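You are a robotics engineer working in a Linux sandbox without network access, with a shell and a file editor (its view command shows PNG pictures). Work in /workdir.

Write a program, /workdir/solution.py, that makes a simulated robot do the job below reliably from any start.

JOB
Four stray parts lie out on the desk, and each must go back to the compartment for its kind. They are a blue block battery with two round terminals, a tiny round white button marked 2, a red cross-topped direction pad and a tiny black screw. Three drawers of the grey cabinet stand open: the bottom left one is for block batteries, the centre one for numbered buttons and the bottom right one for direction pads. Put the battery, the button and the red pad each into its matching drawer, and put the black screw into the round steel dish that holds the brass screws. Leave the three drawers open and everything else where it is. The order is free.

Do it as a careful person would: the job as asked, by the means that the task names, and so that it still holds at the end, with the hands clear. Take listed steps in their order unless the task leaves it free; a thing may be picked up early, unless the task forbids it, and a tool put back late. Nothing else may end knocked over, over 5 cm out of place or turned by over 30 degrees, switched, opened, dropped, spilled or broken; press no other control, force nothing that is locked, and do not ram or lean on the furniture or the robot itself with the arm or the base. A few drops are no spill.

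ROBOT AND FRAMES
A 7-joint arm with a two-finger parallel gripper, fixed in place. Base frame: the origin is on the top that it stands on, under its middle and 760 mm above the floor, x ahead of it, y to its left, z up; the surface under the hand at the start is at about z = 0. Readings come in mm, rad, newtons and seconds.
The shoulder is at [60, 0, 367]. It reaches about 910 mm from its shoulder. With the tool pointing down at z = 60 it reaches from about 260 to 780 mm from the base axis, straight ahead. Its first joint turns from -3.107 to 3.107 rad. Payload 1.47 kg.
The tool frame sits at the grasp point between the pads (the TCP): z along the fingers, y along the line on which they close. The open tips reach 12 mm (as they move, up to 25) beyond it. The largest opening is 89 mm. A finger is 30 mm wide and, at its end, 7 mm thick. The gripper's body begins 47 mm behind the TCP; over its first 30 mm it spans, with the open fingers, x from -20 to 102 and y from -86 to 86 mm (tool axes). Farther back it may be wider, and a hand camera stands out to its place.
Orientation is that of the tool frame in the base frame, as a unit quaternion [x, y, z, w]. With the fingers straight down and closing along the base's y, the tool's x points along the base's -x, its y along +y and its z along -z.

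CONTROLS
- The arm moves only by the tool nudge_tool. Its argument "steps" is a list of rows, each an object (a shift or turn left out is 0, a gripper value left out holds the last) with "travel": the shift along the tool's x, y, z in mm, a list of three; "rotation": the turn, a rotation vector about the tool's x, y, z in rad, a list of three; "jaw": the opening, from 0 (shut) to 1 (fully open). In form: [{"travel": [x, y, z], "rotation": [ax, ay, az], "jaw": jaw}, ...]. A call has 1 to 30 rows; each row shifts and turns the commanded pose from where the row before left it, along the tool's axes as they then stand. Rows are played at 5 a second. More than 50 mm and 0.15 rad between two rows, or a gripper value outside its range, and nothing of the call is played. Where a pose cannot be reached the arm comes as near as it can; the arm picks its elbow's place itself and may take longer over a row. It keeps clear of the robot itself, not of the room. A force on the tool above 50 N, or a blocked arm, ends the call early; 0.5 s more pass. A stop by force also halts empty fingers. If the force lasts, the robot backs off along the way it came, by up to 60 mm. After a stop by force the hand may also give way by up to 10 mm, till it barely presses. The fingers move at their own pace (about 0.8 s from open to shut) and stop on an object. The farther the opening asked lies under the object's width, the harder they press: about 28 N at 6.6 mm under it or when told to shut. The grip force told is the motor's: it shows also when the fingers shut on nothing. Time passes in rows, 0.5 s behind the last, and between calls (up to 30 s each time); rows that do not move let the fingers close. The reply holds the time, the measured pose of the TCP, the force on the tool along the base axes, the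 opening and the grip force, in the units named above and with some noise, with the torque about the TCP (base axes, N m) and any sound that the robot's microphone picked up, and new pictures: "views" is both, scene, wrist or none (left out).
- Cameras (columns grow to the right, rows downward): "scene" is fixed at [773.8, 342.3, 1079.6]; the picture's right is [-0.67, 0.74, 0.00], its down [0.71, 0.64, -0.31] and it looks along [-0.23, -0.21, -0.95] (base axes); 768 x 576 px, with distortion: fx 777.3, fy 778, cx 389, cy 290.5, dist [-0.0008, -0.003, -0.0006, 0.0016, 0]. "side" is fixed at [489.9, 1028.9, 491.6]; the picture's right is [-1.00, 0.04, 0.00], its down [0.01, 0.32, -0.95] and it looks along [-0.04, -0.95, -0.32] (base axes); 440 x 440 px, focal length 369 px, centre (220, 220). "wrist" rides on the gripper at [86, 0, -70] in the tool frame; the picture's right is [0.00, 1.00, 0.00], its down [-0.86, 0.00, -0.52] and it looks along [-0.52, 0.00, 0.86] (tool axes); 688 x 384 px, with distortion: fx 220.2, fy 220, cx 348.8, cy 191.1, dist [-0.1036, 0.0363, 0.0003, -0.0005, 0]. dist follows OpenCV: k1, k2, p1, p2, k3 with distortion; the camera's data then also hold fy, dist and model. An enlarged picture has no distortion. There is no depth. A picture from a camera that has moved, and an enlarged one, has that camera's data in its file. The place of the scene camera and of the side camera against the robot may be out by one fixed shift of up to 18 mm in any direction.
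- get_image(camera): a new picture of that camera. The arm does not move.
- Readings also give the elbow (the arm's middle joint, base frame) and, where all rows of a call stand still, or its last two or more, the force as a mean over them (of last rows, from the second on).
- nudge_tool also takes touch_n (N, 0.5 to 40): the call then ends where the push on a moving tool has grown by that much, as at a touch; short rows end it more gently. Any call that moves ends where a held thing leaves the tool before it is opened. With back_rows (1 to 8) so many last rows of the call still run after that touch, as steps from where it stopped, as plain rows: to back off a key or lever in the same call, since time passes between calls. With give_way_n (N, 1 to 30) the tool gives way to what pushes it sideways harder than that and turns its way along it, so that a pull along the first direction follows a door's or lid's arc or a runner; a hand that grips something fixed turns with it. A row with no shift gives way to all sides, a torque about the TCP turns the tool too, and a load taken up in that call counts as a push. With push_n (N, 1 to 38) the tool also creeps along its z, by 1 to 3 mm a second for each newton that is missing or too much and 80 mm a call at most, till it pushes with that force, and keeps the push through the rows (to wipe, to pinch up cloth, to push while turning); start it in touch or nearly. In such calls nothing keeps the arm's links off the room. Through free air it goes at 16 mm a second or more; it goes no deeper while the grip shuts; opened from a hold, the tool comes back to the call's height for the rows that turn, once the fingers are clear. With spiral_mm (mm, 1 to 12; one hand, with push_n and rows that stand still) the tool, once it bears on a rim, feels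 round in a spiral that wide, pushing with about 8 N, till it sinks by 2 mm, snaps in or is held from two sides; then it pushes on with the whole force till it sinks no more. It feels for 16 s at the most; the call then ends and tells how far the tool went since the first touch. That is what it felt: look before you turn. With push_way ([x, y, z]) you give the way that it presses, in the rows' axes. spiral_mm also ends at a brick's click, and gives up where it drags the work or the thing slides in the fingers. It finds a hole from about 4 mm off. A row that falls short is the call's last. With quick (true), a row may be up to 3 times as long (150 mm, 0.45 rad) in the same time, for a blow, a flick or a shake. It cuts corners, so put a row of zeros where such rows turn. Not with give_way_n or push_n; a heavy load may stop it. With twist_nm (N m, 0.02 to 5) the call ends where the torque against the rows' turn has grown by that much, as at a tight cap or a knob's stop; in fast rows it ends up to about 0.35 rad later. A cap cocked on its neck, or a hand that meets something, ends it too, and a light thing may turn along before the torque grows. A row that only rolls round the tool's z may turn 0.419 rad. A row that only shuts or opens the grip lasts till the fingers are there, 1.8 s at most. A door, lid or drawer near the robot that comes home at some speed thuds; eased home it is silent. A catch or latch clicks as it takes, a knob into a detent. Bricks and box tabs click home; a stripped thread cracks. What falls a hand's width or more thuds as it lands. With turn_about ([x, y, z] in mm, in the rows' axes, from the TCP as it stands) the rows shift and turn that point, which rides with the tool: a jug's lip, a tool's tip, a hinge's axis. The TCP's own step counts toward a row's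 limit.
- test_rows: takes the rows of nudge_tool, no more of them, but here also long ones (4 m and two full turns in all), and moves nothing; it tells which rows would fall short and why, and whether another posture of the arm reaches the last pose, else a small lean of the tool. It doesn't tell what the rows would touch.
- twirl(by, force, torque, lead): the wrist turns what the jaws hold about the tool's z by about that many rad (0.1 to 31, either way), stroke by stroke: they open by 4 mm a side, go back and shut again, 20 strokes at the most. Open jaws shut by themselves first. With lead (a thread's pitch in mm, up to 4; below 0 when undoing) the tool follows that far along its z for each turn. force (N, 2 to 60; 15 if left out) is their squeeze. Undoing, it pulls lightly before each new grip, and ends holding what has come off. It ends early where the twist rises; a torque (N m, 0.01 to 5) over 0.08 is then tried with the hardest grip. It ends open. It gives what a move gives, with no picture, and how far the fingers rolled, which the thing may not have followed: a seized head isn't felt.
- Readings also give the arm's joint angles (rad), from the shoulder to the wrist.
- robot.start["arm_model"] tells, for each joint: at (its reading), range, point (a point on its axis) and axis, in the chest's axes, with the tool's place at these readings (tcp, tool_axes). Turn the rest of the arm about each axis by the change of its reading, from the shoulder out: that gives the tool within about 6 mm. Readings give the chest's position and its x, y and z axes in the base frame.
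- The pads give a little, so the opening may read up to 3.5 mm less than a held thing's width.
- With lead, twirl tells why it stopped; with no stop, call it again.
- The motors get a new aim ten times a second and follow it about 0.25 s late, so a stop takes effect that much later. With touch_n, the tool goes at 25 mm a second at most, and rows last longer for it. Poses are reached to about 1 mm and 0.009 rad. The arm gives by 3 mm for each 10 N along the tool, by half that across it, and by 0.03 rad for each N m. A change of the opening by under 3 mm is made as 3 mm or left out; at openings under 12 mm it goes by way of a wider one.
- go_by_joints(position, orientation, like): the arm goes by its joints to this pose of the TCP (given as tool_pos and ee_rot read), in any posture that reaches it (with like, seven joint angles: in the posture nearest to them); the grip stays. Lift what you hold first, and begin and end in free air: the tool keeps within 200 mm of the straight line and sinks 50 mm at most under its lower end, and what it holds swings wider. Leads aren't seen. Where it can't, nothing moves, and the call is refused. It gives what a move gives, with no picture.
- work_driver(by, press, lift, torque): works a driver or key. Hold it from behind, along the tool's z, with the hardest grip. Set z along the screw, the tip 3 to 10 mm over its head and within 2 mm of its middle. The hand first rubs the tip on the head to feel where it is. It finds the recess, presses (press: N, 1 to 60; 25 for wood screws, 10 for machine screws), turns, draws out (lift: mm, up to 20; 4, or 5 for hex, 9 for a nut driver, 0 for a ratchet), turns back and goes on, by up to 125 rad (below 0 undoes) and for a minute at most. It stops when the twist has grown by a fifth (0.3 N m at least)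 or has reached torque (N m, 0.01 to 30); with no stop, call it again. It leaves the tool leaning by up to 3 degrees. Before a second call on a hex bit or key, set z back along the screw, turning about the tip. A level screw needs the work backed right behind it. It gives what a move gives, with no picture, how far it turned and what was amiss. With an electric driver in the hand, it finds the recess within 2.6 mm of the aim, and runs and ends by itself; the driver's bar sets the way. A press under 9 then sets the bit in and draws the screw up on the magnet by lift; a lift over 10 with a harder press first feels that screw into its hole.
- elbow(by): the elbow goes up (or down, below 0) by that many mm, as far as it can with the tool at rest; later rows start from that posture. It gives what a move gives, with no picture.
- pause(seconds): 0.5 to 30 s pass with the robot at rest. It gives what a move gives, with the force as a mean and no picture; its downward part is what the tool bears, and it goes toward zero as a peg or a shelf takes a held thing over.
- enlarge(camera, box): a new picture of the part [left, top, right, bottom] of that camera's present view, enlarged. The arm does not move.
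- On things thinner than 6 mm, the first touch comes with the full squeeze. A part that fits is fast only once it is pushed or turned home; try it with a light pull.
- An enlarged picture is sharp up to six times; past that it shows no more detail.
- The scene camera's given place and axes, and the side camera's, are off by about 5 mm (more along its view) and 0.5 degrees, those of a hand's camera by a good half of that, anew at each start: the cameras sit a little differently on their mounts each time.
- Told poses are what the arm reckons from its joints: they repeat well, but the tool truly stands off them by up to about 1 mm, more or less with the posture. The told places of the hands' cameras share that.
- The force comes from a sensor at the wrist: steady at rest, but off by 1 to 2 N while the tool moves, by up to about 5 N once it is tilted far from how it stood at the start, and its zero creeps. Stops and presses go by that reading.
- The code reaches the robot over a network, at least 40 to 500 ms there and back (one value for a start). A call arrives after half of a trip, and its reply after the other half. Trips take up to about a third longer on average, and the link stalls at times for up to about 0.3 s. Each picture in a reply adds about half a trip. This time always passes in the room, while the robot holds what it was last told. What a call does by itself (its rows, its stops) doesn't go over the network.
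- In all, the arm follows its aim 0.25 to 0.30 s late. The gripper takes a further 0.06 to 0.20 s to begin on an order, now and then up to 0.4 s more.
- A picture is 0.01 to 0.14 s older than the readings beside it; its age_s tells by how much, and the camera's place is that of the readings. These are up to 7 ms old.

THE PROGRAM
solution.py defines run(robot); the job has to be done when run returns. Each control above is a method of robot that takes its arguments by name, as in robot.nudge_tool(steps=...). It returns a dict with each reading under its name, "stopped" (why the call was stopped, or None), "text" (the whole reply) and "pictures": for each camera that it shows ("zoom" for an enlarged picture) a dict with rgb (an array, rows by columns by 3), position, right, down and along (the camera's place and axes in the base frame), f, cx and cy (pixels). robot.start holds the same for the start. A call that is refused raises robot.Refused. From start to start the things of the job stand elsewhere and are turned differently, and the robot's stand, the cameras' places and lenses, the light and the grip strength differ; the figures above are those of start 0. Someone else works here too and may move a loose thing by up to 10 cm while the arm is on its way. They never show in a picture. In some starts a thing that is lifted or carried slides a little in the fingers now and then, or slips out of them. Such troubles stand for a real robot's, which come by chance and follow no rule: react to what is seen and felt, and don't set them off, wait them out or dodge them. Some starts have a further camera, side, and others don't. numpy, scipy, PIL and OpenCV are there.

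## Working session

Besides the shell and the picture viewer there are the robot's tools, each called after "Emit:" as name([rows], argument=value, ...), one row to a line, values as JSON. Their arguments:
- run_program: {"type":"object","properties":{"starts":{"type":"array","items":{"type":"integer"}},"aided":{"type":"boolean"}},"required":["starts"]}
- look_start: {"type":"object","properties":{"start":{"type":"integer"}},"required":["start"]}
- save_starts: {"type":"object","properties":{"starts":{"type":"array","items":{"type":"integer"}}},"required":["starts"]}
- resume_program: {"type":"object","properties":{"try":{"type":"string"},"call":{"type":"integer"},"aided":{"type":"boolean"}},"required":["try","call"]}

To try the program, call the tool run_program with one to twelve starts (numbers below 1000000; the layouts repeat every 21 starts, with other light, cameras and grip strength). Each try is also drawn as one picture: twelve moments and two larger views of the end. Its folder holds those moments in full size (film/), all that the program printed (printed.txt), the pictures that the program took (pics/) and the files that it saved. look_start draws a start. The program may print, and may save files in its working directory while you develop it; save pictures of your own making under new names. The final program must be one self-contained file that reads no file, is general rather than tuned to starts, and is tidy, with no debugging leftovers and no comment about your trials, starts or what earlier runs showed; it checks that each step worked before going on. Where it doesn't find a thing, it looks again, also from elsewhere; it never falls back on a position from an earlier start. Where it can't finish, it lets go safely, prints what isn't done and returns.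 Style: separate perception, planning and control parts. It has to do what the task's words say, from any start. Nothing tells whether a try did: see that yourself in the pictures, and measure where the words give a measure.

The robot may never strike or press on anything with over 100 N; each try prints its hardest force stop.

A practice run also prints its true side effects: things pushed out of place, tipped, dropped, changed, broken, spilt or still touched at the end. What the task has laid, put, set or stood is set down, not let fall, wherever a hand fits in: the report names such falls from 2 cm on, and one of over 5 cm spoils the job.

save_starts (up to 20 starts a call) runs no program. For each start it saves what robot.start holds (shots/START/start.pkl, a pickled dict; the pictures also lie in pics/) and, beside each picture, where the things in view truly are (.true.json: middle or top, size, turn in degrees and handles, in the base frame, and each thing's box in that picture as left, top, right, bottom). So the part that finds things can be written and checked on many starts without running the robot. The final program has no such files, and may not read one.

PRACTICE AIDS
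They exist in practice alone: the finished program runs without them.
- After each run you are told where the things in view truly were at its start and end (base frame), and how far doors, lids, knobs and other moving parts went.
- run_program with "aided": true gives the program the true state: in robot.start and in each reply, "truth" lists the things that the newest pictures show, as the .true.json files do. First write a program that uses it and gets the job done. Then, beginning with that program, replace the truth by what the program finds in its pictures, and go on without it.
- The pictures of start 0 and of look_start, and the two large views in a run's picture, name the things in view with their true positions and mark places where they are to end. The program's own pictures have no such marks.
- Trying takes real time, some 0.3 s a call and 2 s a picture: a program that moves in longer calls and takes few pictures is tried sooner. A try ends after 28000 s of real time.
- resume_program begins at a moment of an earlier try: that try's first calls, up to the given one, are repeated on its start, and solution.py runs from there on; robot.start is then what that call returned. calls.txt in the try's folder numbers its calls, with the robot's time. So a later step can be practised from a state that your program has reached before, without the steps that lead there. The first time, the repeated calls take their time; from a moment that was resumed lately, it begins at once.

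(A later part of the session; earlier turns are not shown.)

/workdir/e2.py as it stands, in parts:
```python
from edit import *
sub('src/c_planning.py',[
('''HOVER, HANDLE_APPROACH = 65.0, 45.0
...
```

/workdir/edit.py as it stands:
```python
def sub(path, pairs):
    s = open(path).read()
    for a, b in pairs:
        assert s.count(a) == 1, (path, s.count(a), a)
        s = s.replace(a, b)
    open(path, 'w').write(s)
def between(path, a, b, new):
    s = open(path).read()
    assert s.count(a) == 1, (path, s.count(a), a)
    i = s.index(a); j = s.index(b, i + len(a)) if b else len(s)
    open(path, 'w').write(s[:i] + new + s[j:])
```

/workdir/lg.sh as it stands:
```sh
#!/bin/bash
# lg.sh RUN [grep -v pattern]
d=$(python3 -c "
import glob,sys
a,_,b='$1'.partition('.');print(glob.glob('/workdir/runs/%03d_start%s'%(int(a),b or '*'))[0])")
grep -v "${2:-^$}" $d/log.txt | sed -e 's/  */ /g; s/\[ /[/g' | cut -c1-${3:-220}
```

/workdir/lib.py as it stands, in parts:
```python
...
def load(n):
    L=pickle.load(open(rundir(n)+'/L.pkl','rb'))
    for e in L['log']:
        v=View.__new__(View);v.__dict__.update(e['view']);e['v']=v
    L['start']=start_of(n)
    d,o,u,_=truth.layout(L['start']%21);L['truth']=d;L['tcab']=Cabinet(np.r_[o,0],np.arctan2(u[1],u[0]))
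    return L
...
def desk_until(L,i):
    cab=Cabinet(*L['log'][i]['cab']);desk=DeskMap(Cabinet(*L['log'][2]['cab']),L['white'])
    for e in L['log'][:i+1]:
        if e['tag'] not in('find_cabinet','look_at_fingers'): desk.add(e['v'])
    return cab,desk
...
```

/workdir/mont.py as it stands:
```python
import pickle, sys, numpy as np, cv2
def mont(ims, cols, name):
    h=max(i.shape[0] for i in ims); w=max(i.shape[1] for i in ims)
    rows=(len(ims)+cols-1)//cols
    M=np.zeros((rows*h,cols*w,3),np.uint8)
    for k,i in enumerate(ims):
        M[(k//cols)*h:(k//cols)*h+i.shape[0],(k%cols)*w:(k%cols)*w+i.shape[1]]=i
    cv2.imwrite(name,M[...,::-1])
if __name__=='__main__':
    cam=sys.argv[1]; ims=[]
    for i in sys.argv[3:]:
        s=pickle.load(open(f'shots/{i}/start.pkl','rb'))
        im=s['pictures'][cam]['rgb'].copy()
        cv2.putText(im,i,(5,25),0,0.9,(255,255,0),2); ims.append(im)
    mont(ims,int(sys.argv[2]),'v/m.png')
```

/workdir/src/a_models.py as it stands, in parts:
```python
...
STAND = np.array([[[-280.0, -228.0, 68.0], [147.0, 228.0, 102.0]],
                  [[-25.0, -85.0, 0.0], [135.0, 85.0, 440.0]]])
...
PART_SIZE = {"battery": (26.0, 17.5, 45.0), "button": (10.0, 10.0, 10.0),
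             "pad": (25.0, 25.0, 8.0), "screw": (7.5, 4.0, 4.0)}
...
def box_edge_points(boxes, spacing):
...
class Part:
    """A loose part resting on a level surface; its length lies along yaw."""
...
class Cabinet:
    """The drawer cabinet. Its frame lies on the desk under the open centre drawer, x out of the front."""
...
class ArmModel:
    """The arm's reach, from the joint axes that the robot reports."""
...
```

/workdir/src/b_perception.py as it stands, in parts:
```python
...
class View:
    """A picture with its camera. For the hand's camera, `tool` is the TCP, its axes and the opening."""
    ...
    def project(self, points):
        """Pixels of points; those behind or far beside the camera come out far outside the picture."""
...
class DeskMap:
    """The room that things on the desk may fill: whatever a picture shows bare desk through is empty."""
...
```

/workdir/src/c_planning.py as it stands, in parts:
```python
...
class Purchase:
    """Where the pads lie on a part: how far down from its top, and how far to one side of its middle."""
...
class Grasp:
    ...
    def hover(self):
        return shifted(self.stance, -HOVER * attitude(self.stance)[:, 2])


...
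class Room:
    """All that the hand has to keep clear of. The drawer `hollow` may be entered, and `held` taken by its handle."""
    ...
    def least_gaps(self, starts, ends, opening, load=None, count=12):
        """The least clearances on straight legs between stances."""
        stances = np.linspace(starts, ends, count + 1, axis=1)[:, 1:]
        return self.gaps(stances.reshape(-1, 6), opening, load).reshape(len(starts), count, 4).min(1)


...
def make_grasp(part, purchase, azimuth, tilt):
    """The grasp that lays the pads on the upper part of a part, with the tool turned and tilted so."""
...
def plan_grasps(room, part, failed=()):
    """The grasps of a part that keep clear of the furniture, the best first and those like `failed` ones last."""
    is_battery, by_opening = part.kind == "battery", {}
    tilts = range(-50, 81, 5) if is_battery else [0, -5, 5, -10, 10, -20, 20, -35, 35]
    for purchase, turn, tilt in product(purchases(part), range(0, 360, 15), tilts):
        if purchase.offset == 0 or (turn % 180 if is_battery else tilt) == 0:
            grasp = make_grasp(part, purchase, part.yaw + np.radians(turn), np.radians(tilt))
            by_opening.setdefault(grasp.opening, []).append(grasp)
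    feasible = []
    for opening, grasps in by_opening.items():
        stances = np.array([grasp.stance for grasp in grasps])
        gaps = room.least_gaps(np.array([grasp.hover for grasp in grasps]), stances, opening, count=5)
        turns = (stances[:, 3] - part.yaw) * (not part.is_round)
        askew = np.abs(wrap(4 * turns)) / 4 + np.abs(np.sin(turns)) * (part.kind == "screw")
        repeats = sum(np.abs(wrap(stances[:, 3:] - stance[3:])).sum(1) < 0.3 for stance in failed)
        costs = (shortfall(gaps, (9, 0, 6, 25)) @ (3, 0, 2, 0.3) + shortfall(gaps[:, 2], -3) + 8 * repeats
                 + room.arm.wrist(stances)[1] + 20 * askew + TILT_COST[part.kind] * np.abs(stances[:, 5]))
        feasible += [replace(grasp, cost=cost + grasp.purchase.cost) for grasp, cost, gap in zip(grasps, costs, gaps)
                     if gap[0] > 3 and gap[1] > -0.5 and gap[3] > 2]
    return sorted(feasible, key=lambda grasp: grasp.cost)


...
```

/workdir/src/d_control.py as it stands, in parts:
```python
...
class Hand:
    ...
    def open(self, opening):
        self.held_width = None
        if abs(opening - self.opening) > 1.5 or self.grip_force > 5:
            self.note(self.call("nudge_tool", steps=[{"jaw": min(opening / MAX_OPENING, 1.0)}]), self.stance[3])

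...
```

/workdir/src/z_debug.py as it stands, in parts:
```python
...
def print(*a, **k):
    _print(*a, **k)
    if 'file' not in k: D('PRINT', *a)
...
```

```bash
cd /workdir && ./lg.sh 25.79 'xxxx' 200 | awk '/PRINT battery: put/{p=1} p' | head -90
```

```text
PRINT battery: put away
 #84 nudge 8 [62.6 -55.8 246.6] w 88.9 F [-0.3 -0.2 0.3] q [1. 0.2 -0.1 2. -0.3 1. 2. ] 
LOOK 18 look_into f 342 eye [27. -6. 336.] [-57. 0. 15.]
 measure_push 0.00 0.1s
 fit_cabinet [Cab([471.2 287.2] 179.97), 0.76] 0.4s
 #87 nudge 15 [293.2 97.4 128.4] w 88.9 F [0.2 0.1 0.1] q [1. -0.1 -0.1 2.8 0.3 0.8 2. ] 
LOOK 19 inspect f 669 eye [252. 173. 194.] [-83. -24. 2.]
 find_parts [Part(button [205. 104.4] yaw 176 h 10 q 1.00)] 0.0s
 plan_transfer [Rel(b19 o0 w 10 gtilt -20 gcost 25 at [-1. 1. 105.] [-19. -2. -20.] drop 11 h 11 sink 3 cost 32), Route([[293, 97, 128], [261, 91, 201], [249, 168, 104], [249, 168, 92]]), Route([[266,
 #90 nudge 1 [293.3 97.4 128.3] w 26.0 F [0.2 -0.1 0.1] q [1. -0.1 -0.1 2.8 0.3 0.8 2. ] 
 #91 nudge 5 [262.2 91.2 201.9] w 26.0 F [-0.1 -0.1 0. ] q [0.9 -0.3 -0.2 2.7 0.2 1.1 2.1] 
 #92 nudge 19 [255.1 129.4 152.7] w 26.0 F [-0.2 0.1 0. ] q [1. -0.3 -0.3 2.9 -0.1 0.8 1.2] 
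 #93 nudge 19 [249.5 168.7 104.4] w 26.0 F [-0.1 -0.1 0.2] q [1.1 -0.1 -0.5 2.9 -0.1 0.7 0. ] 
 #94 nudge 3 [249.3 168. 92.3] w 26.0 F [-0.2 -0.2 0. ] q [1.1 -0. -0.5 2.9 -0. 0.6 -0. ] 
LOOK 20 look_again f 1141 eye [173. 98. 130.] [40. -0. -20.]
 find_parts [Part(button [201. 103.7] yaw 13 h 10 q 0.95)] 0.1s
 look_again Part(button [201. 103.7] yaw 13 h 10 q 0.95) 0.1s
 #96 nudge 10 4.0 [266.5 182.2 37.3] w 26.0 F [0. -0.7 -0.2] q [1.1 0.3 -0.3 2.9 0.3 0.3 -0.3] 
 #97 nudge 7 2.5 [267.9 183.1 31.9] w 26.0 F [-0.3 -0.2 0.1] q [1.1 0.3 -0.3 2.9 0.3 0.3 -0.3] 
 #98 nudge 1 [268. 183.4 31.8] w 0.0 F [-0.2 -0.1 0. ] q [1.1 0.3 -0.3 2.9 0.3 0.3 -0.3] 
 #99 nudge 1 [268.1 183.4 31.7] w 26.0 F [-0.4 -0.1 -0.1] q [1.1 0.3 -0.3 2.9 0.3 0.3 -0.3] 
 #100 nudge 7 [249.9 168. 92.5] w 26.0 F [-0.3 -0.1 0.1] q [1.2 -0. -0.5 2.9 -0.1 0.6 -0. ] 
PRINT button: the fingers closed to 0.0 mm instead of 10 mm
 #101 nudge 5 [240.6 160.6 125.1] w 26.0 F [-0.3 -0.4 0.1] q [1.1 -0.1 -0.5 2.9 -0.1 0.8 0.1] 
 #102 nudge 1 [240.5 160.7 125. ] w 88.9 F [-0.5 -0.2 0.2] q [1.2 -0.1 -0.5 2.9 -0.1 0.8 0.1] 
 #104 nudge 15 [263. -63.5 389.9] w 88.9 F [-0.4 -0.3 -0.1] q [1.4 -0.3 -0.2 2.2 -0.1 1.3 0.5] 
 #105 go_by 0 [263.4 -62.7 389.9] w 88.9 F [-0.4 0.1 0.2] q [1.1 -0.3 0. 2.2 0. 1.3 -0. ] 
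 straighten None 0.7s
 #107 nudge 13 [65.3 60.2 249.8] w 88.9 F [-0.3 0.1 0.4] q [0.9 -0.2 -0.4 2.6 0.1 0.6 -0.6] 
LOOK 21 look_into f 360 eye [38. -0. 337.] [62. -0. 13.]
 measure_push -1.00 0.1s
 fit_cabinet [Cab([472.1 287.1] 179.94), 0.78] 0.4s
 #110 nudge 20 [191.3 82.1 190. ] w 88.9 F [-0.4 -0.3 -0.3] q [0.7 -0.2 0.2 2.7 -0.3 0.8 1.2] 
 #111 nudge 20 [316.2 104.4 130.4] w 88.9 F [0. -0.1 -0.1] q [0.6 -0.1 0.2 2.8 0.4 0.9 1.9] 
LOOK 22 inspect f 616 eye [263. 174. 193.] [-79. -28. 2.]
 find_parts [Part(button [147.2 114.8] yaw 178 h 10 q 1.00)] 0.0s
 plan_transfer None 0.3s
PRINT button: it cannot be carried straight from where it lies
 #114 nudge 18 [280.5 106. 145.3] w 88.9 F [-0.5 -0.2 -0.3] q [0.8 -0.3 0.3 2.9 -0.1 0.7 1.4] 
 #115 nudge 18 [244.9 109.3 160.9] w 88.9 F [-0.4 -0.2 -0.1] q [0.9 -0.5 -0.2 3.1 -0.2 0.5 0.1] 
 #116 nudge 18 [235.2 139.4 175.5] w 88.9 F [-0.3 -0.1 0.1] q [1.3 -0.5 -0.8 2.9 -0.2 0.9 -1.2] 
 #117 nudge 18 [225.7 168.2 190. ] w 88.9 F [-0.3 -0.3 -0.1] q [1.6 -0.3 -0.8 2.7 -0.4 1.2 -1.9] 
 #118 nudge 5 [241.6 205.5 121.5] w 88.9 F [-0.4 -0.5 -0.1] q [1.5 -0.1 -0.9 2.8 -0.4 0.9 -2. ] 
LOOK 23 inspect f 680 eye [310. 160. 194.] [174. 29. 8.]
 find_parts [Part(button [144.3 113.6] yaw 13 h 10 q 1.00)] 0.0s
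 plan_transfer None 0.3s
 #121 nudge 17 [153. 130.8 187.4] w 88.9 F [-0.5 -0.1 0.1] q [1.4 -0.2 -1. 2.6 -0. 0.9 -1.5] 
 #122 nudge 17 [65.2 57.5 252.4] w 88.9 F [-0.5 0.2 0.2] q [1.2 -0.2 -0.6 2.5 -0.1 0.6 -0.4] 
LOOK 24 look_into f 358 eye [34. -3. 339.] [59. -0. 12.]
 measure_push -2.00 0.1s
 fit_cabinet [Cab([472.1 287.3] 179.90), 0.78] 0.4s
 #125 nudge 17 [148.2 129.9 189.1] w 88.9 F [-0.4 -0.2 0.1] q [1.4 -0.2 -1. 2.6 -0. 0.9 -1.6] 
 #126 nudge 17 [231.9 205. 125.8] w 88.9 F [-0.4 -0.4 0. ] q [1.5 -0.1 -0.9 2.8 -0.5 0.9 -1.9] 
LOOK 25 inspect f 674 eye [305. 164. 196.] [175. 28. 6.]
 find_parts [Part(button [144.2 113.3] yaw 19 h 10 q 1.00)] 0.0s
 plan_transfer None 0.3s
PRINT button: it cannot be carried straight from where it lies
 #129 nudge 4 [238.4 210.5 124.6] w 88.9 F [-0.3 -0.4 0.1] q [1.5 -0.1 -0.9 2.8 -0.4 0.9 -2. ] 
LOOK 26 inspect f 642 eye [303. 161. 198.] [170. 29. 9.]
 find_parts [Part(button [144. 113.4] yaw 19 h 10 q 1.00)] 0.0s
 #132 nudge 17 [263.7 -63.7 388.8] w 88.9 F [0.2 0.4 0. ] q [1.7 -0.4 -0.5 2.2 -0.2 1.3 -1.6] 
 #133 go_by 0 [263.3 -62. 389.6] w 88.9 F [-0.3 0. -0.2] q [1.1 -0.3 0. 2.2 0. 1.3 -0. ] 
 straighten None 0.7s
 plan_transfer None 0.9s
 #135 nudge 13 [69.3 58.3 250.8] w 88.9 F [-0.4 -0.2 0.4] q [0.9 -0.2 -0.4 2.5 0. 0.6 -0.5] 
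LOOK 27 look_into f 363 eye [36. -2. 336.] [58. -0. 12.]
 measure_push -2.00 0.1s
 fit_cabinet [Cab([472. 287.7] 179.95), 0.83] 0.4s
 #138 nudge 30 [236.1 216.7 123.9] w 88.9 F [0. -0.4 -0.3] q [1.1 -0.1 -0.5 2.8 -0.3 0.9 -2. ] 
LOOK 28 inspect f 625 eye [297. 163. 197.] [165. 28. 9.]
 find_parts [Part(button [144.1 113.3] yaw 13 h 10 q 1.00)] 0.0s
 plan_transfer None 0.3s
PRINT button: it cannot be carried straight from where it lies
 #141 nudge 4 [254.8 224.8 127.7] w 88.9 F [-0.1 -0.1 0. ] q [1. -0.1 -0.5 2.9 -0.2 0.9 -2. ] 
LOOK 29 inspect f 664 eye [306. 166. 205.] [161. 28. 13.]
 find_parts [Part(button [143.3 113.2] yaw 15 h 10 q 1.00)] 0.0s
 plan_transfer None 0.3s
 #144 nudge 28 [66.3 58.7 250.6] w 88.9 F [-0.7 0.2 0.1] q [0.9 -0.2 -0.3 2.5 0. 0.6 -0.5] 
LOOK 30 look_into f 361 eye [35. -3. 336.] [59. -1. 11.]
 measure_push -2.00 0.1s
 fit_cabinet [Cab([472. 287.5] 179.95), 0.86] 0.4s
 #147 nudge 17 [149.4 126.5 185.2] w 88.9 F [-0.4 0. 0. ] q [1. -0.1 -0.5 2.6 0.1 0.9 -1.6] 
 #148 nudge 17 [231.8 192.4 118.9] w 88.9 F [-0.3 -0.4 -0.1] q [1.1 -0.1 -0.4 2.8 -0.4 0.8 -2. ] 
LOOK 31 inspect f 673 eye [303. 149. 190.] [172. 26. 6.]
 find_parts [Part(button [143.9 113.1] yaw 22 h 10 q 1.00)] 0.0s
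 plan_transfer None 0.3s
PRINT button: it cannot be carried straight from where it lies
 #151 nudge 3 [238.3 214.4 120.9] w 88.9 F [-0.3 -0.5 0.2] q [1. -0.1 -0.4 2.8 -0.4 0.9 -2. ] 
LOOK 32 inspect f 616 eye [305. 167. 193.] [172. 29. 8.]
 find_parts [Part(button [144.3 113.6] yaw 19 h 10 q 1.00)] 0.0s
```

View /workdir/runs/025_start79/film.png

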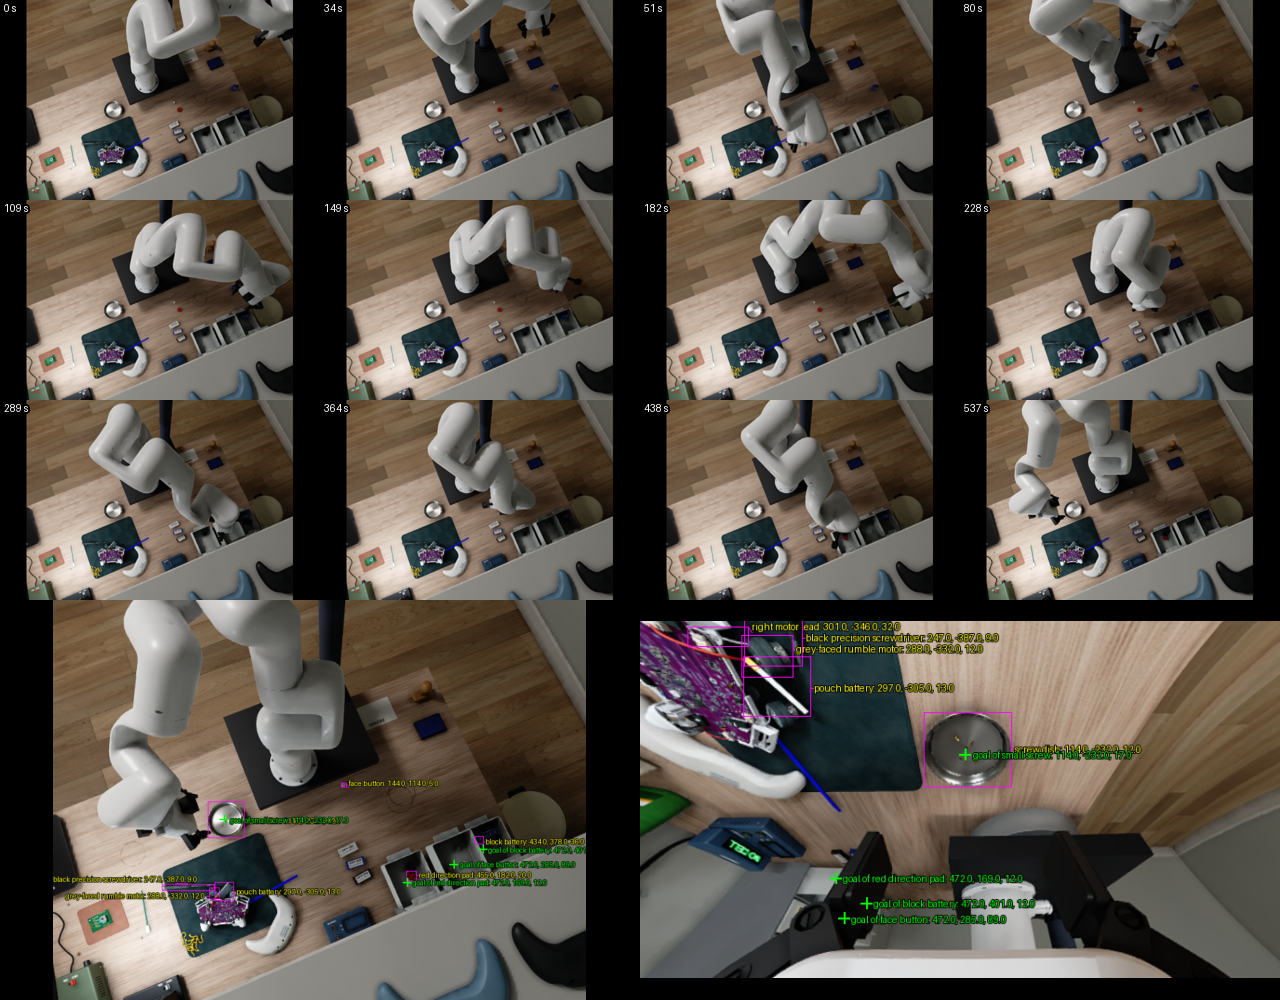

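```bash
cd /workdir && for s in 59 53 43 79; do echo == $s; ./lg.sh 25.$s 'xxxx' 170 | awk '/PRINT battery: put/{p=1} /PRINT button: put/{p=0} p' | grep -E 'find_parts|look_again|PRINT|w 0.0|LOOK' | head -14; done; grep -l "closed to" runs/*/printed.txt | while read f; do echo $f $(grep "closed to" $f); done
```

```text
== 59
PRINT battery: put away
LOOK 14 look_into f 357 eye [37. 9. 332.] [330. -0. 13.]
LOOK 15 inspect f 594 eye [283. 64. 192.] [333. -0. 1.]
 find_parts [Part(button [527. -192.2] yaw 70 h 10 q 1.00)] 0.0s
LOOK 16 look_again f 1092 eye [254. -16. 159.] [340. 0. 0.]
 find_parts [Part(button [525.6 -190.7] yaw 53 h 10 q 1.00)] 0.1s
 look_again Part(button [525.6 -190.7] yaw 53 h 10 q 1.00) 0.1s
 #75 nudge 1 [279.5 58.2 26.7] w 0.0 F [-0.2 0.1 -0.1] q [-0.4 0.7 0. 2.1 -0.1 0.4 0. ] 
PRINT button: the fingers closed to 0.0 mm instead of 10 mm
LOOK 17 look_into f 365 eye [42. 5. 333.] [-31. -0. 12.]
LOOK 18 inspect f 618 eye [284. 65. 195.] [-30. -0. -0.]
 find_parts [Part(button [498.7 -233.6] yaw 73 h 10 q 1.00)] 0.0s
LOOK 19 look_again f 999 eye [182. 33. 160.] [-47. -0. 0.]
 find_parts [Part(button [498. -232.5] yaw 84 h 10 q 1.00)] 0.0s
== 53
PRINT battery: put away
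LOOK 15 look_into f 369 eye [37. -2. 337.] [-79. 0. 10.]
LOOK 16 inspect f 670 eye [253. 161. 196.] [-79. -0. -0.]
 find_parts [Part(button [216.6 -455.9] yaw 13 h 10 q 1.00)] 0.0s
LOOK 17 look_again f 1172 eye [208. 85. 162.] [-77. -0. 0.]
 find_parts [Part(button [216.4 -454.6] yaw 14 h 10 q 1.00)] 0.1s
 look_again Part(button [216.4 -454.6] yaw 14 h 10 q 1.00) 0.1s
 #84 nudge 1 [252.1 158.9 26.7] w 0.0 F [0. -0.2 -0.2] q [-1.3 0.6 0. 2.2 -0. 0.3 0.1] 
PRINT button: the fingers closed to 0.0 mm instead of 10 mm
LOOK 18 look_into f 367 eye [35. -0. 337.] [-80. 0. 11.]
LOOK 19 inspect f 673 eye [256. 161. 193.] [-79. 1. -0.]
 find_parts [Part(button [140.6 -460.8] yaw 37 h 10 q 1.00)] 0.0s
LOOK 20 look_again f 1253 eye [263. 157. 163.] [7. 0. 0.]
 find_parts [Part(button [137.6 -462. ] yaw 30 h 10 q 1.00)] 0.1s
== 43
PRINT battery: put away
LOOK 16 look_into f 360 eye [29. 12. 335.] [13. -0. 13.]
LOOK 17 inspect f 649 eye [321. 142. 191.] [13. 0. 0.]
 find_parts [Part(button [425.5 212.9] yaw 105 h 10 q 1.00)] 0.0s
LOOK 18 look_again f 1018 eye [299. 56. 160.] [30. -0. -0.]
 find_parts [Part(button [424.5 213.1] yaw 104 h 10 q 1.00)] 0.0s
 look_again Part(button [424.5 213.1] yaw 104 h 10 q 1.00) 0.1s
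 #94 nudge 1 [323.5 132.7 27.5] w 0.0 F [0. 0.4 0.3] q [0.6 0.5 -0. 2.4 0.1 0.2 -0.1] 
PRINT button: the fingers closed to 0.0 mm instead of 10 mm
LOOK 19 look_into f 347 eye [29. 6. 333.] [16. 0. 15.]
LOOK 20 inspect f 685 eye [320. 141. 195.] [18. -0. -2.]
LOOK 21 inspect f 216 eye [320. 141. 195.] [18. -0. -2.]
 find_parts [Part(button [336.2 224.3] yaw 117 h 10 q 0.93)] 0.1s
LOOK 22 inspect f 632 eye [397. 194. 187.] [-28. -1. -1.]
== 79
PRINT battery: put away
LOOK 18 look_into f 342 eye [27. -6. 336.] [-57. 0. 15.]
LOOK 19 inspect f 669 eye [252. 173. 194.] [-83. -24. 2.]
 find_parts [Part(button [205. 104.4] yaw 176 h 10 q 1.00)] 0.0s
LOOK 20 look_again f 1141 eye [173. 98. 130.] [40. -0. -20.]
 find_parts [Part(button [201. 103.7] yaw 13 h 10 q 0.95)] 0.1s
 look_again Part(button [201. 103.7] yaw 13 h 10 q 0.95) 0.1s
 #98 nudge 1 [268. 183.4 31.8] w 0.0 F [-0.2 -0.1 0. ] q [1.1 0.3 -0.3 2.9 0.3 0.3 -0.3] 
PRINT button: the fingers closed to 0.0 mm instead of 10 mm
LOOK 21 look_into f 360 eye [38. -0. 337.] [62. -0. 13.]
LOOK 22 inspect f 616 eye [263. 174. 193.] [-79. -28. 2.]
 find_parts [Part(button [147.2 114.8] yaw 178 h 10 q 1.00)] 0.0s
PRINT button: it cannot be carried straight from where it lies
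LOOK 23 inspect f 680 eye [310. 160. 194.] [174. 29. 8.]
runs/008_start2/printed.txt button: the fingers closed to 0.0 mm instead of 10 mm button: the fingers closed to 0.0 mm instead of 10 mm button: the fingers closed to 0.0 mm instead of 10 mm button: the fingers closed to 0.0 mm instead of 10 mm button: the fingers closed to 0.0 mm instead of 10 mm screw: the fingers closed to 0.0 mm instead of 4 mm screw: the fingers closed to 0.0 mm instead of 4 mm
runs/011_start2/printed.txt pad: the fingers closed to 0.0 mm instead of 25 mm
runs/012_start11/printed.txt screw: the fingers closed to 0.0 mm instead of 4 mm
runs/012_start13/printed.txt battery: the fingers closed to 31.6 mm instead of 18 mm battery: the fingers closed to 31.6 mm instead of 18 mm battery: the fingers closed to 31.6 mm instead of 18 mm screw: the fingers closed to 0.0 mm instead of 4 mm screw: the fingers closed to 0.0 mm instead of 4 mm screw: the fingers closed to 0.0 mm instead of 4 mm screw: the fingers closed to 0.0 mm instead of 4 mm screw: the fingers closed to 0.0 mm instead of 4 mm screw: the fingers closed to 0.0 mm instead of 4 mm
runs/012_start14/printed.txt centre drawer: the fingers closed to 0.0 mm instead of 65 mm centre drawer: the fingers closed to 0.0 mm instead of 65 mm centre drawer: the fingers closed to 0.0 mm instead of 65 mm centre drawer: the fingers closed to 0.0 mm instead of 65 mm centre drawer: the fingers closed to 0.0 mm instead of 65 mm centre drawer: the fingers closed to 0.0 mm instead of 65 mm centre drawer: the fingers closed to 0.0 mm instead of 65 mm button: the fingers closed to 0.0 mm instead of 10 mm
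runs/018_start18/printed.txt screw: the fingers closed to 0.0 mm instead of 4 mm screw: the fingers closed to 0.0 mm instead of 4 mm screw: the fingers closed to 0.0 mm instead of 4 mm screw: the fingers closed to 0.0 mm instead of 4 mm
runs/020_start21/printed.txt pad: the fingers closed to 0.0 mm instead of 25 mm
runs/021_start1/printed.txt pad: the fingers closed to 0.0 mm instead of 25 mm
runs/021_start2/printed.txt button: the fingers closed to 0.0 mm instead of 10 mm
runs/022_start7/printed.txt battery: the fingers closed to 0.0 mm instead of 45 mm
runs/022_start9/printed.txt pad: the fingers closed to 0.0 mm instead of 25 mm
runs/023_start17/printed.txt button: the fingers closed to 0.0 mm instead of 10 mm screw: the fingers closed to 0.0 mm instead of 4 mm screw: the fingers closed to 0.0 mm instead of 4 mm
runs/025_start43/printed.txt button: the fingers closed to 0.0 mm instead of 10 mm
runs/025_start53/printed.txt button: the fingers closed to 0.0 mm instead of 10 mm
runs/025_start59/printed.txt button: the fingers closed to 0.0 mm instead of 10 mm
runs/025_start79/printed.txt button: the fingers closed to 0.0 mm instead of 10 mm
```

```bash
cd /workdir && cat lib.py | head -40; python3 - <<'E'
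from lib import *
import cv2, numpy as np
ims=[]
for r,ii in (('25.79',(20,22,23)),('25.59',(16,18,19)),('25.53',(17,19,20))):
    L=load(r)
    row=[]
    for i in ii:
        e=L['log'][i]; v=e['view']; rgb=v['rgb'] if isinstance(v,dict) else v.rgb
        row.append(cv2.resize(rgb,(430,240)))
    ims.append(np.hstack(row))
cv2.imwrite('v/m.png',np.vstack(ims)[...,::-1])
E
```

```text
import pickle,glob,sys,time,numpy as np,cv2
for f in('a_models','b_perception','c_planning','d_control','e_job'): exec(open(f'/workdir/src/{f}.py').read())
from mont import mont
import truth
np.set_printoptions(suppress=True,precision=2,linewidth=220)
def rundir(n):
    a,_,b=str(n).partition('.');return glob.glob('/workdir/runs/%03d_start%s'%(int(a),b or '*'))[0]
def start_of(n): return int(rundir(n).split('start')[1].split('_')[0])
def load(n):
    L=pickle.load(open(rundir(n)+'/L.pkl','rb'))
    for e in L['log']:
        v=View.__new__(View);v.__dict__.update(e['view']);e['v']=v
    L['start']=start_of(n)
    d,o,u,_=truth.layout(L['start']%21);L['truth']=d;L['tcab']=Cabinet(np.r_[o,0],np.arctan2(u[1],u[0]))
    return L
def label(im,t):
    im=np.ascontiguousarray(im).copy();cv2.putText(im,str(t),(5,22),0,0.7,(255,255,0),2);return im
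if __name__=='__main__':
    L=load(sys.argv[1]);ids=[int(a) for a in sys.argv[2:]]
    mont([label(L['log'][i]['v'].rgb,f"{i} {L['log'][i]['tag']}") for i in ids],2 if len(ids)<9 else 3,'v/m.png')
def desk_until(L,i):
    cab=Cabinet(*L['log'][i]['cab']);desk=DeskMap(Cabinet(*L['log'][2]['cab']),L['white'])
    for e in L['log'][:i+1]:
        if e['tag'] not in('find_cabinet','look_at_fingers'): desk.add(e['v'])
    return cab,desk
ARM=ArmModel(pickle.load(open('/workdir/shots/13/start.pkl','rb')))
```

View /workdir/v/m.png

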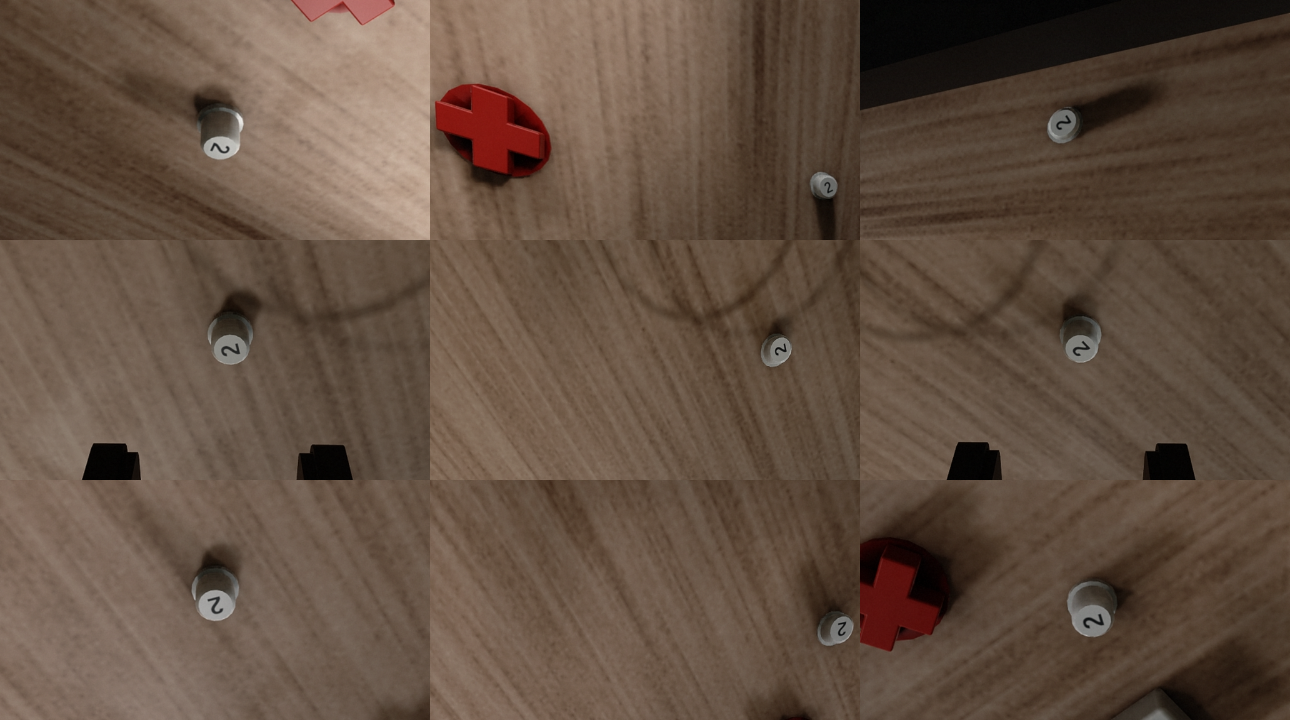

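```bash
cd /workdir && python3 - <<'E'
from edit import sub
sub('src/c_planning.py', [("[0, -5, 5, -10, 10, -20, 20, -35, 35]","[0, -5, 5, -10, 10, -20, 20, -35, 35, -45, 45, -55, 55, 65]")])
E
cat > t46.py <<'E'
from lib import *
L=load('25.79')
st=pickle.load(open('/workdir/shots/16/start.pkl','rb')); arm=ArmModel(st)
cab,desk=desk_until(L,23)
for kind in ('button','screw','pad','battery'):
  for xy in ((144,114),(160,114),(125,114),(110,130),(144,200),(100,215),(144,-114),(170,0),(200,0)):
    size=PART_SIZE[kind]
    part=Part(kind,np.r_[xy,size[2]/2].astype(float),0.3,size)
    room=Room(arm,cab,())
    t=time.time();g=plan_grasps(room,part)
    print(kind,xy,len(g),[(np.degrees(x.stance[3:]).round().tolist(),round(x.cost)) for x in g[:3]],'%.1fs'%(time.time()-t))
E
python3 t46.py
```

```text
Traceback (most recent call last):
  File "/workdir/t46.py", line 4, in <module>
    cab,desk=desk_until(L,23)
             ~~~~~~~~~~^^^^^^
  File "/workdir/lib.py", line 22, in desk_until
    cab=Cabinet(*L['log'][i]['cab']);desk=DeskMap(Cabinet(*L['log'][2]['cab']),L['white'])
                                                  ~~~~~~~^^^^^^^^^^^^^^^^^^^^^
TypeError: lib.Cabinet() argument after * must be an iterable, not NoneType
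```

```bash
cd /workdir && python3 - <<'E'
from edit import sub
sub('lib.py', [("""desk=DeskMap(Cabinet(*L['log'][2]['cab']),L['white'])""","""desk=DeskMap(Cabinet(*next(e['cab'] for e in L['log'] if e['cab'])),L['white'])""")])
E
python3 t46.py
```

```text
button (144, 114) 0 [] 0.3s
button (160, 114) 7 [([362.0, 0.0, -35.0], 47), ([17.0, 0.0, -45.0], 47), ([347.0, 0.0, -35.0], 50)] 0.3s
button (125, 114) 0 [] 0.3s
button (110, 130) 0 [] 0.3s
button (144, 200) 4 [([362.0, 0.0, -45.0], 47), ([362.0, 0.0, -35.0], 53), ([17.0, 0.0, -45.0], 54)] 0.3s
button (100, 215) 1 [([92.0, 0.0, -45.0], 62)] 0.3s
button (144, -114) 0 [] 0.3s
button (170, 0) 9 [([362.0, 0.0, -35.0], 41), ([347.0, 0.0, -35.0], 46), ([362.0, 0.0, -45.0], 48)] 0.3s
button (200, 0) 18 [([362.0, 0.0, -35.0], 38), ([347.0, 0.0, -35.0], 38), ([17.0, 0.0, -35.0], 39)] 0.3s
screw (144, 114) 0 [] 0.3s
screw (160, 114) 3 [([17.0, 0.0, -35.0], 171), ([362.0, 0.0, -35.0], 178), ([347.0, 0.0, -35.0], 182)] 0.3s
screw (125, 114) 0 [] 0.3s
screw (110, 130) 0 [] 0.3s
screw (144, 200) 0 [] 0.3s
screw (100, 215) 0 [] 0.3s
screw (144, -114) 0 [] 0.3s
screw (170, 0) 4 [([17.0, 0.0, -35.0], 167), ([362.0, 0.0, -35.0], 167), ([347.0, 0.0, -35.0], 186)] 0.3s
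screw (200, 0) 9 [([17.0, 0.0, -35.0], 155), ([362.0, 0.0, -35.0], 165), ([32.0, 0.0, -35.0], 166)] 0.3s
pad (144, 114) 0 [] 0.3s
pad (160, 114) 1 [([17.0, 0.0, -35.0], 51)] 0.3s
pad (125, 114) 0 [] 0.3s
pad (110, 130) 0 [] 0.3s
pad (144, 200) 1 [([362.0, 0.0, -35.0], 53)] 0.3s
pad (100, 215) 0 [] 0.3s
pad (144, -114) 0 [] 0.3s
pad (170, 0) 3 [([362.0, 0.0, -35.0], 41), ([347.0, 0.0, -35.0], 49), ([17.0, 0.0, -35.0], 54)] 0.3s
pad (200, 0) 7 [([362.0, 0.0, -35.0], 38), ([347.0, 0.0, -35.0], 39), ([17.0, 0.0, -35.0], 39)] 0.3s
battery (144, 114) 0 [] 1.0s
battery (160, 114) 7 [([362.0, 0.0, -35.0], 21), ([362.0, 0.0, -40.0], 21), ([362.0, 0.0, -45.0], 22)] 1.0s
battery (125, 114) 0 [] 0.9s
battery (110, 130) 0 [] 1.0s
battery (144, 200) 0 [] 1.0s
battery (100, 215) 0 [] 0.9s
battery (144, -114) 0 [] 0.9s
battery (170, 0) 22 [([362.0, 0.0, -50.0], 9), ([362.0, 0.0, -45.0], 9), ([17.0, 0.0, -40.0], 10)] 0.9s
battery (200, 0) 95 [([17.0, 0.0, -40.0], 3), ([17.0, 0.0, -45.0], 3), ([17.0, 0.0, -50.0], 4)] 1.0s
```

```bash
cd /workdir && cat > t47.py <<'E'
from lib import *
def draw(v,boxes):
    im=np.ascontiguousarray(v.rgb).copy()
    im=(255*(im/255)**0.55).astype(np.uint8)
    for p in v.project(box_edge_points(boxes,4.0)):
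        if (p>0).all() and (p<v.size).all(): cv2.circle(im,tuple(int(a) for a in p),1,(0,255,0),-1)
    return im
ims=[]
for s in (16,0,13,2):
    st=pickle.load(open(f'/workdir/shots/{s}/start.pkl','rb'))
    print(s,st['chest position'],list(st['pictures']))
    for n in ('scene','side'):
        if n in st['pictures']: ims.append(cv2.resize(draw(View(st['pictures'][n]),STAND),(640,480)))
L=load('25.79')
ims+= [cv2.resize(draw(L['log'][i]['v'],STAND),(640,480)) for i in (23,)]
mont(ims[:8],3,'v/m.png')
st=pickle.load(open('/workdir/shots/16/start.pkl','rb')); arm=ArmModel(st)
cab,desk=desk_until(L,23)
part=Part('button',np.r_[144,114,5.],0.,PART_SIZE['button']);room=Room(arm,cab,())
for az,tilts in ((0,(-35,-45,-55,-65)),(20,(-35,-45,-55)),(180,(35,45,55,65)),(200,(45,55,65))):
  for t in tilts:
    g=make_grasp(part,Purchase(),np.radians(az),np.radians(t))
    print(az,t,room.least_gaps(g.hover[None],g.stance[None],g.opening,count=5)[0])
E
python3 t47.py
```

```text
16 [0.0, 0.0, 367.0] ['scene', 'wrist', 'side']
0 [0.1, -0.1, 367.0] ['scene', 'wrist', 'side']
13 [0.0, 0.0, 367.2] ['scene', 'wrist', 'side']
2 [0.0, -0.0, 366.8] ['scene', 'wrist', 'side']
0 -35 [  1.     2.46 200.    13.12]
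0 -45 [  1.    -0.01 200.    22.96]
0 -55 [  1.   -22.99 200.    32.28]
0 -65 [  1.   -45.19 200.    40.5 ]
20 -35 [-13.53   2.46 200.    17.04]
20 -45 [ -2.22  -0.01 200.    27.69]
20 -55 [  2.88 -22.99 200.    37.54]
180 35 [  1.     2.46 200.    -6.98]
180 45 [  1.     2.47 200.    -7.51]
180 55 [  1.     2.47 200.    -7.9 ]
180 65 [  1.     2.48 200.    -8.15]
200 45 [ -4.21   2.47 200.    -8.13]
200 55 [  2.88   2.47 200.    -8.39]
200 65 [-37.9    2.48 200.    -8.55]
```

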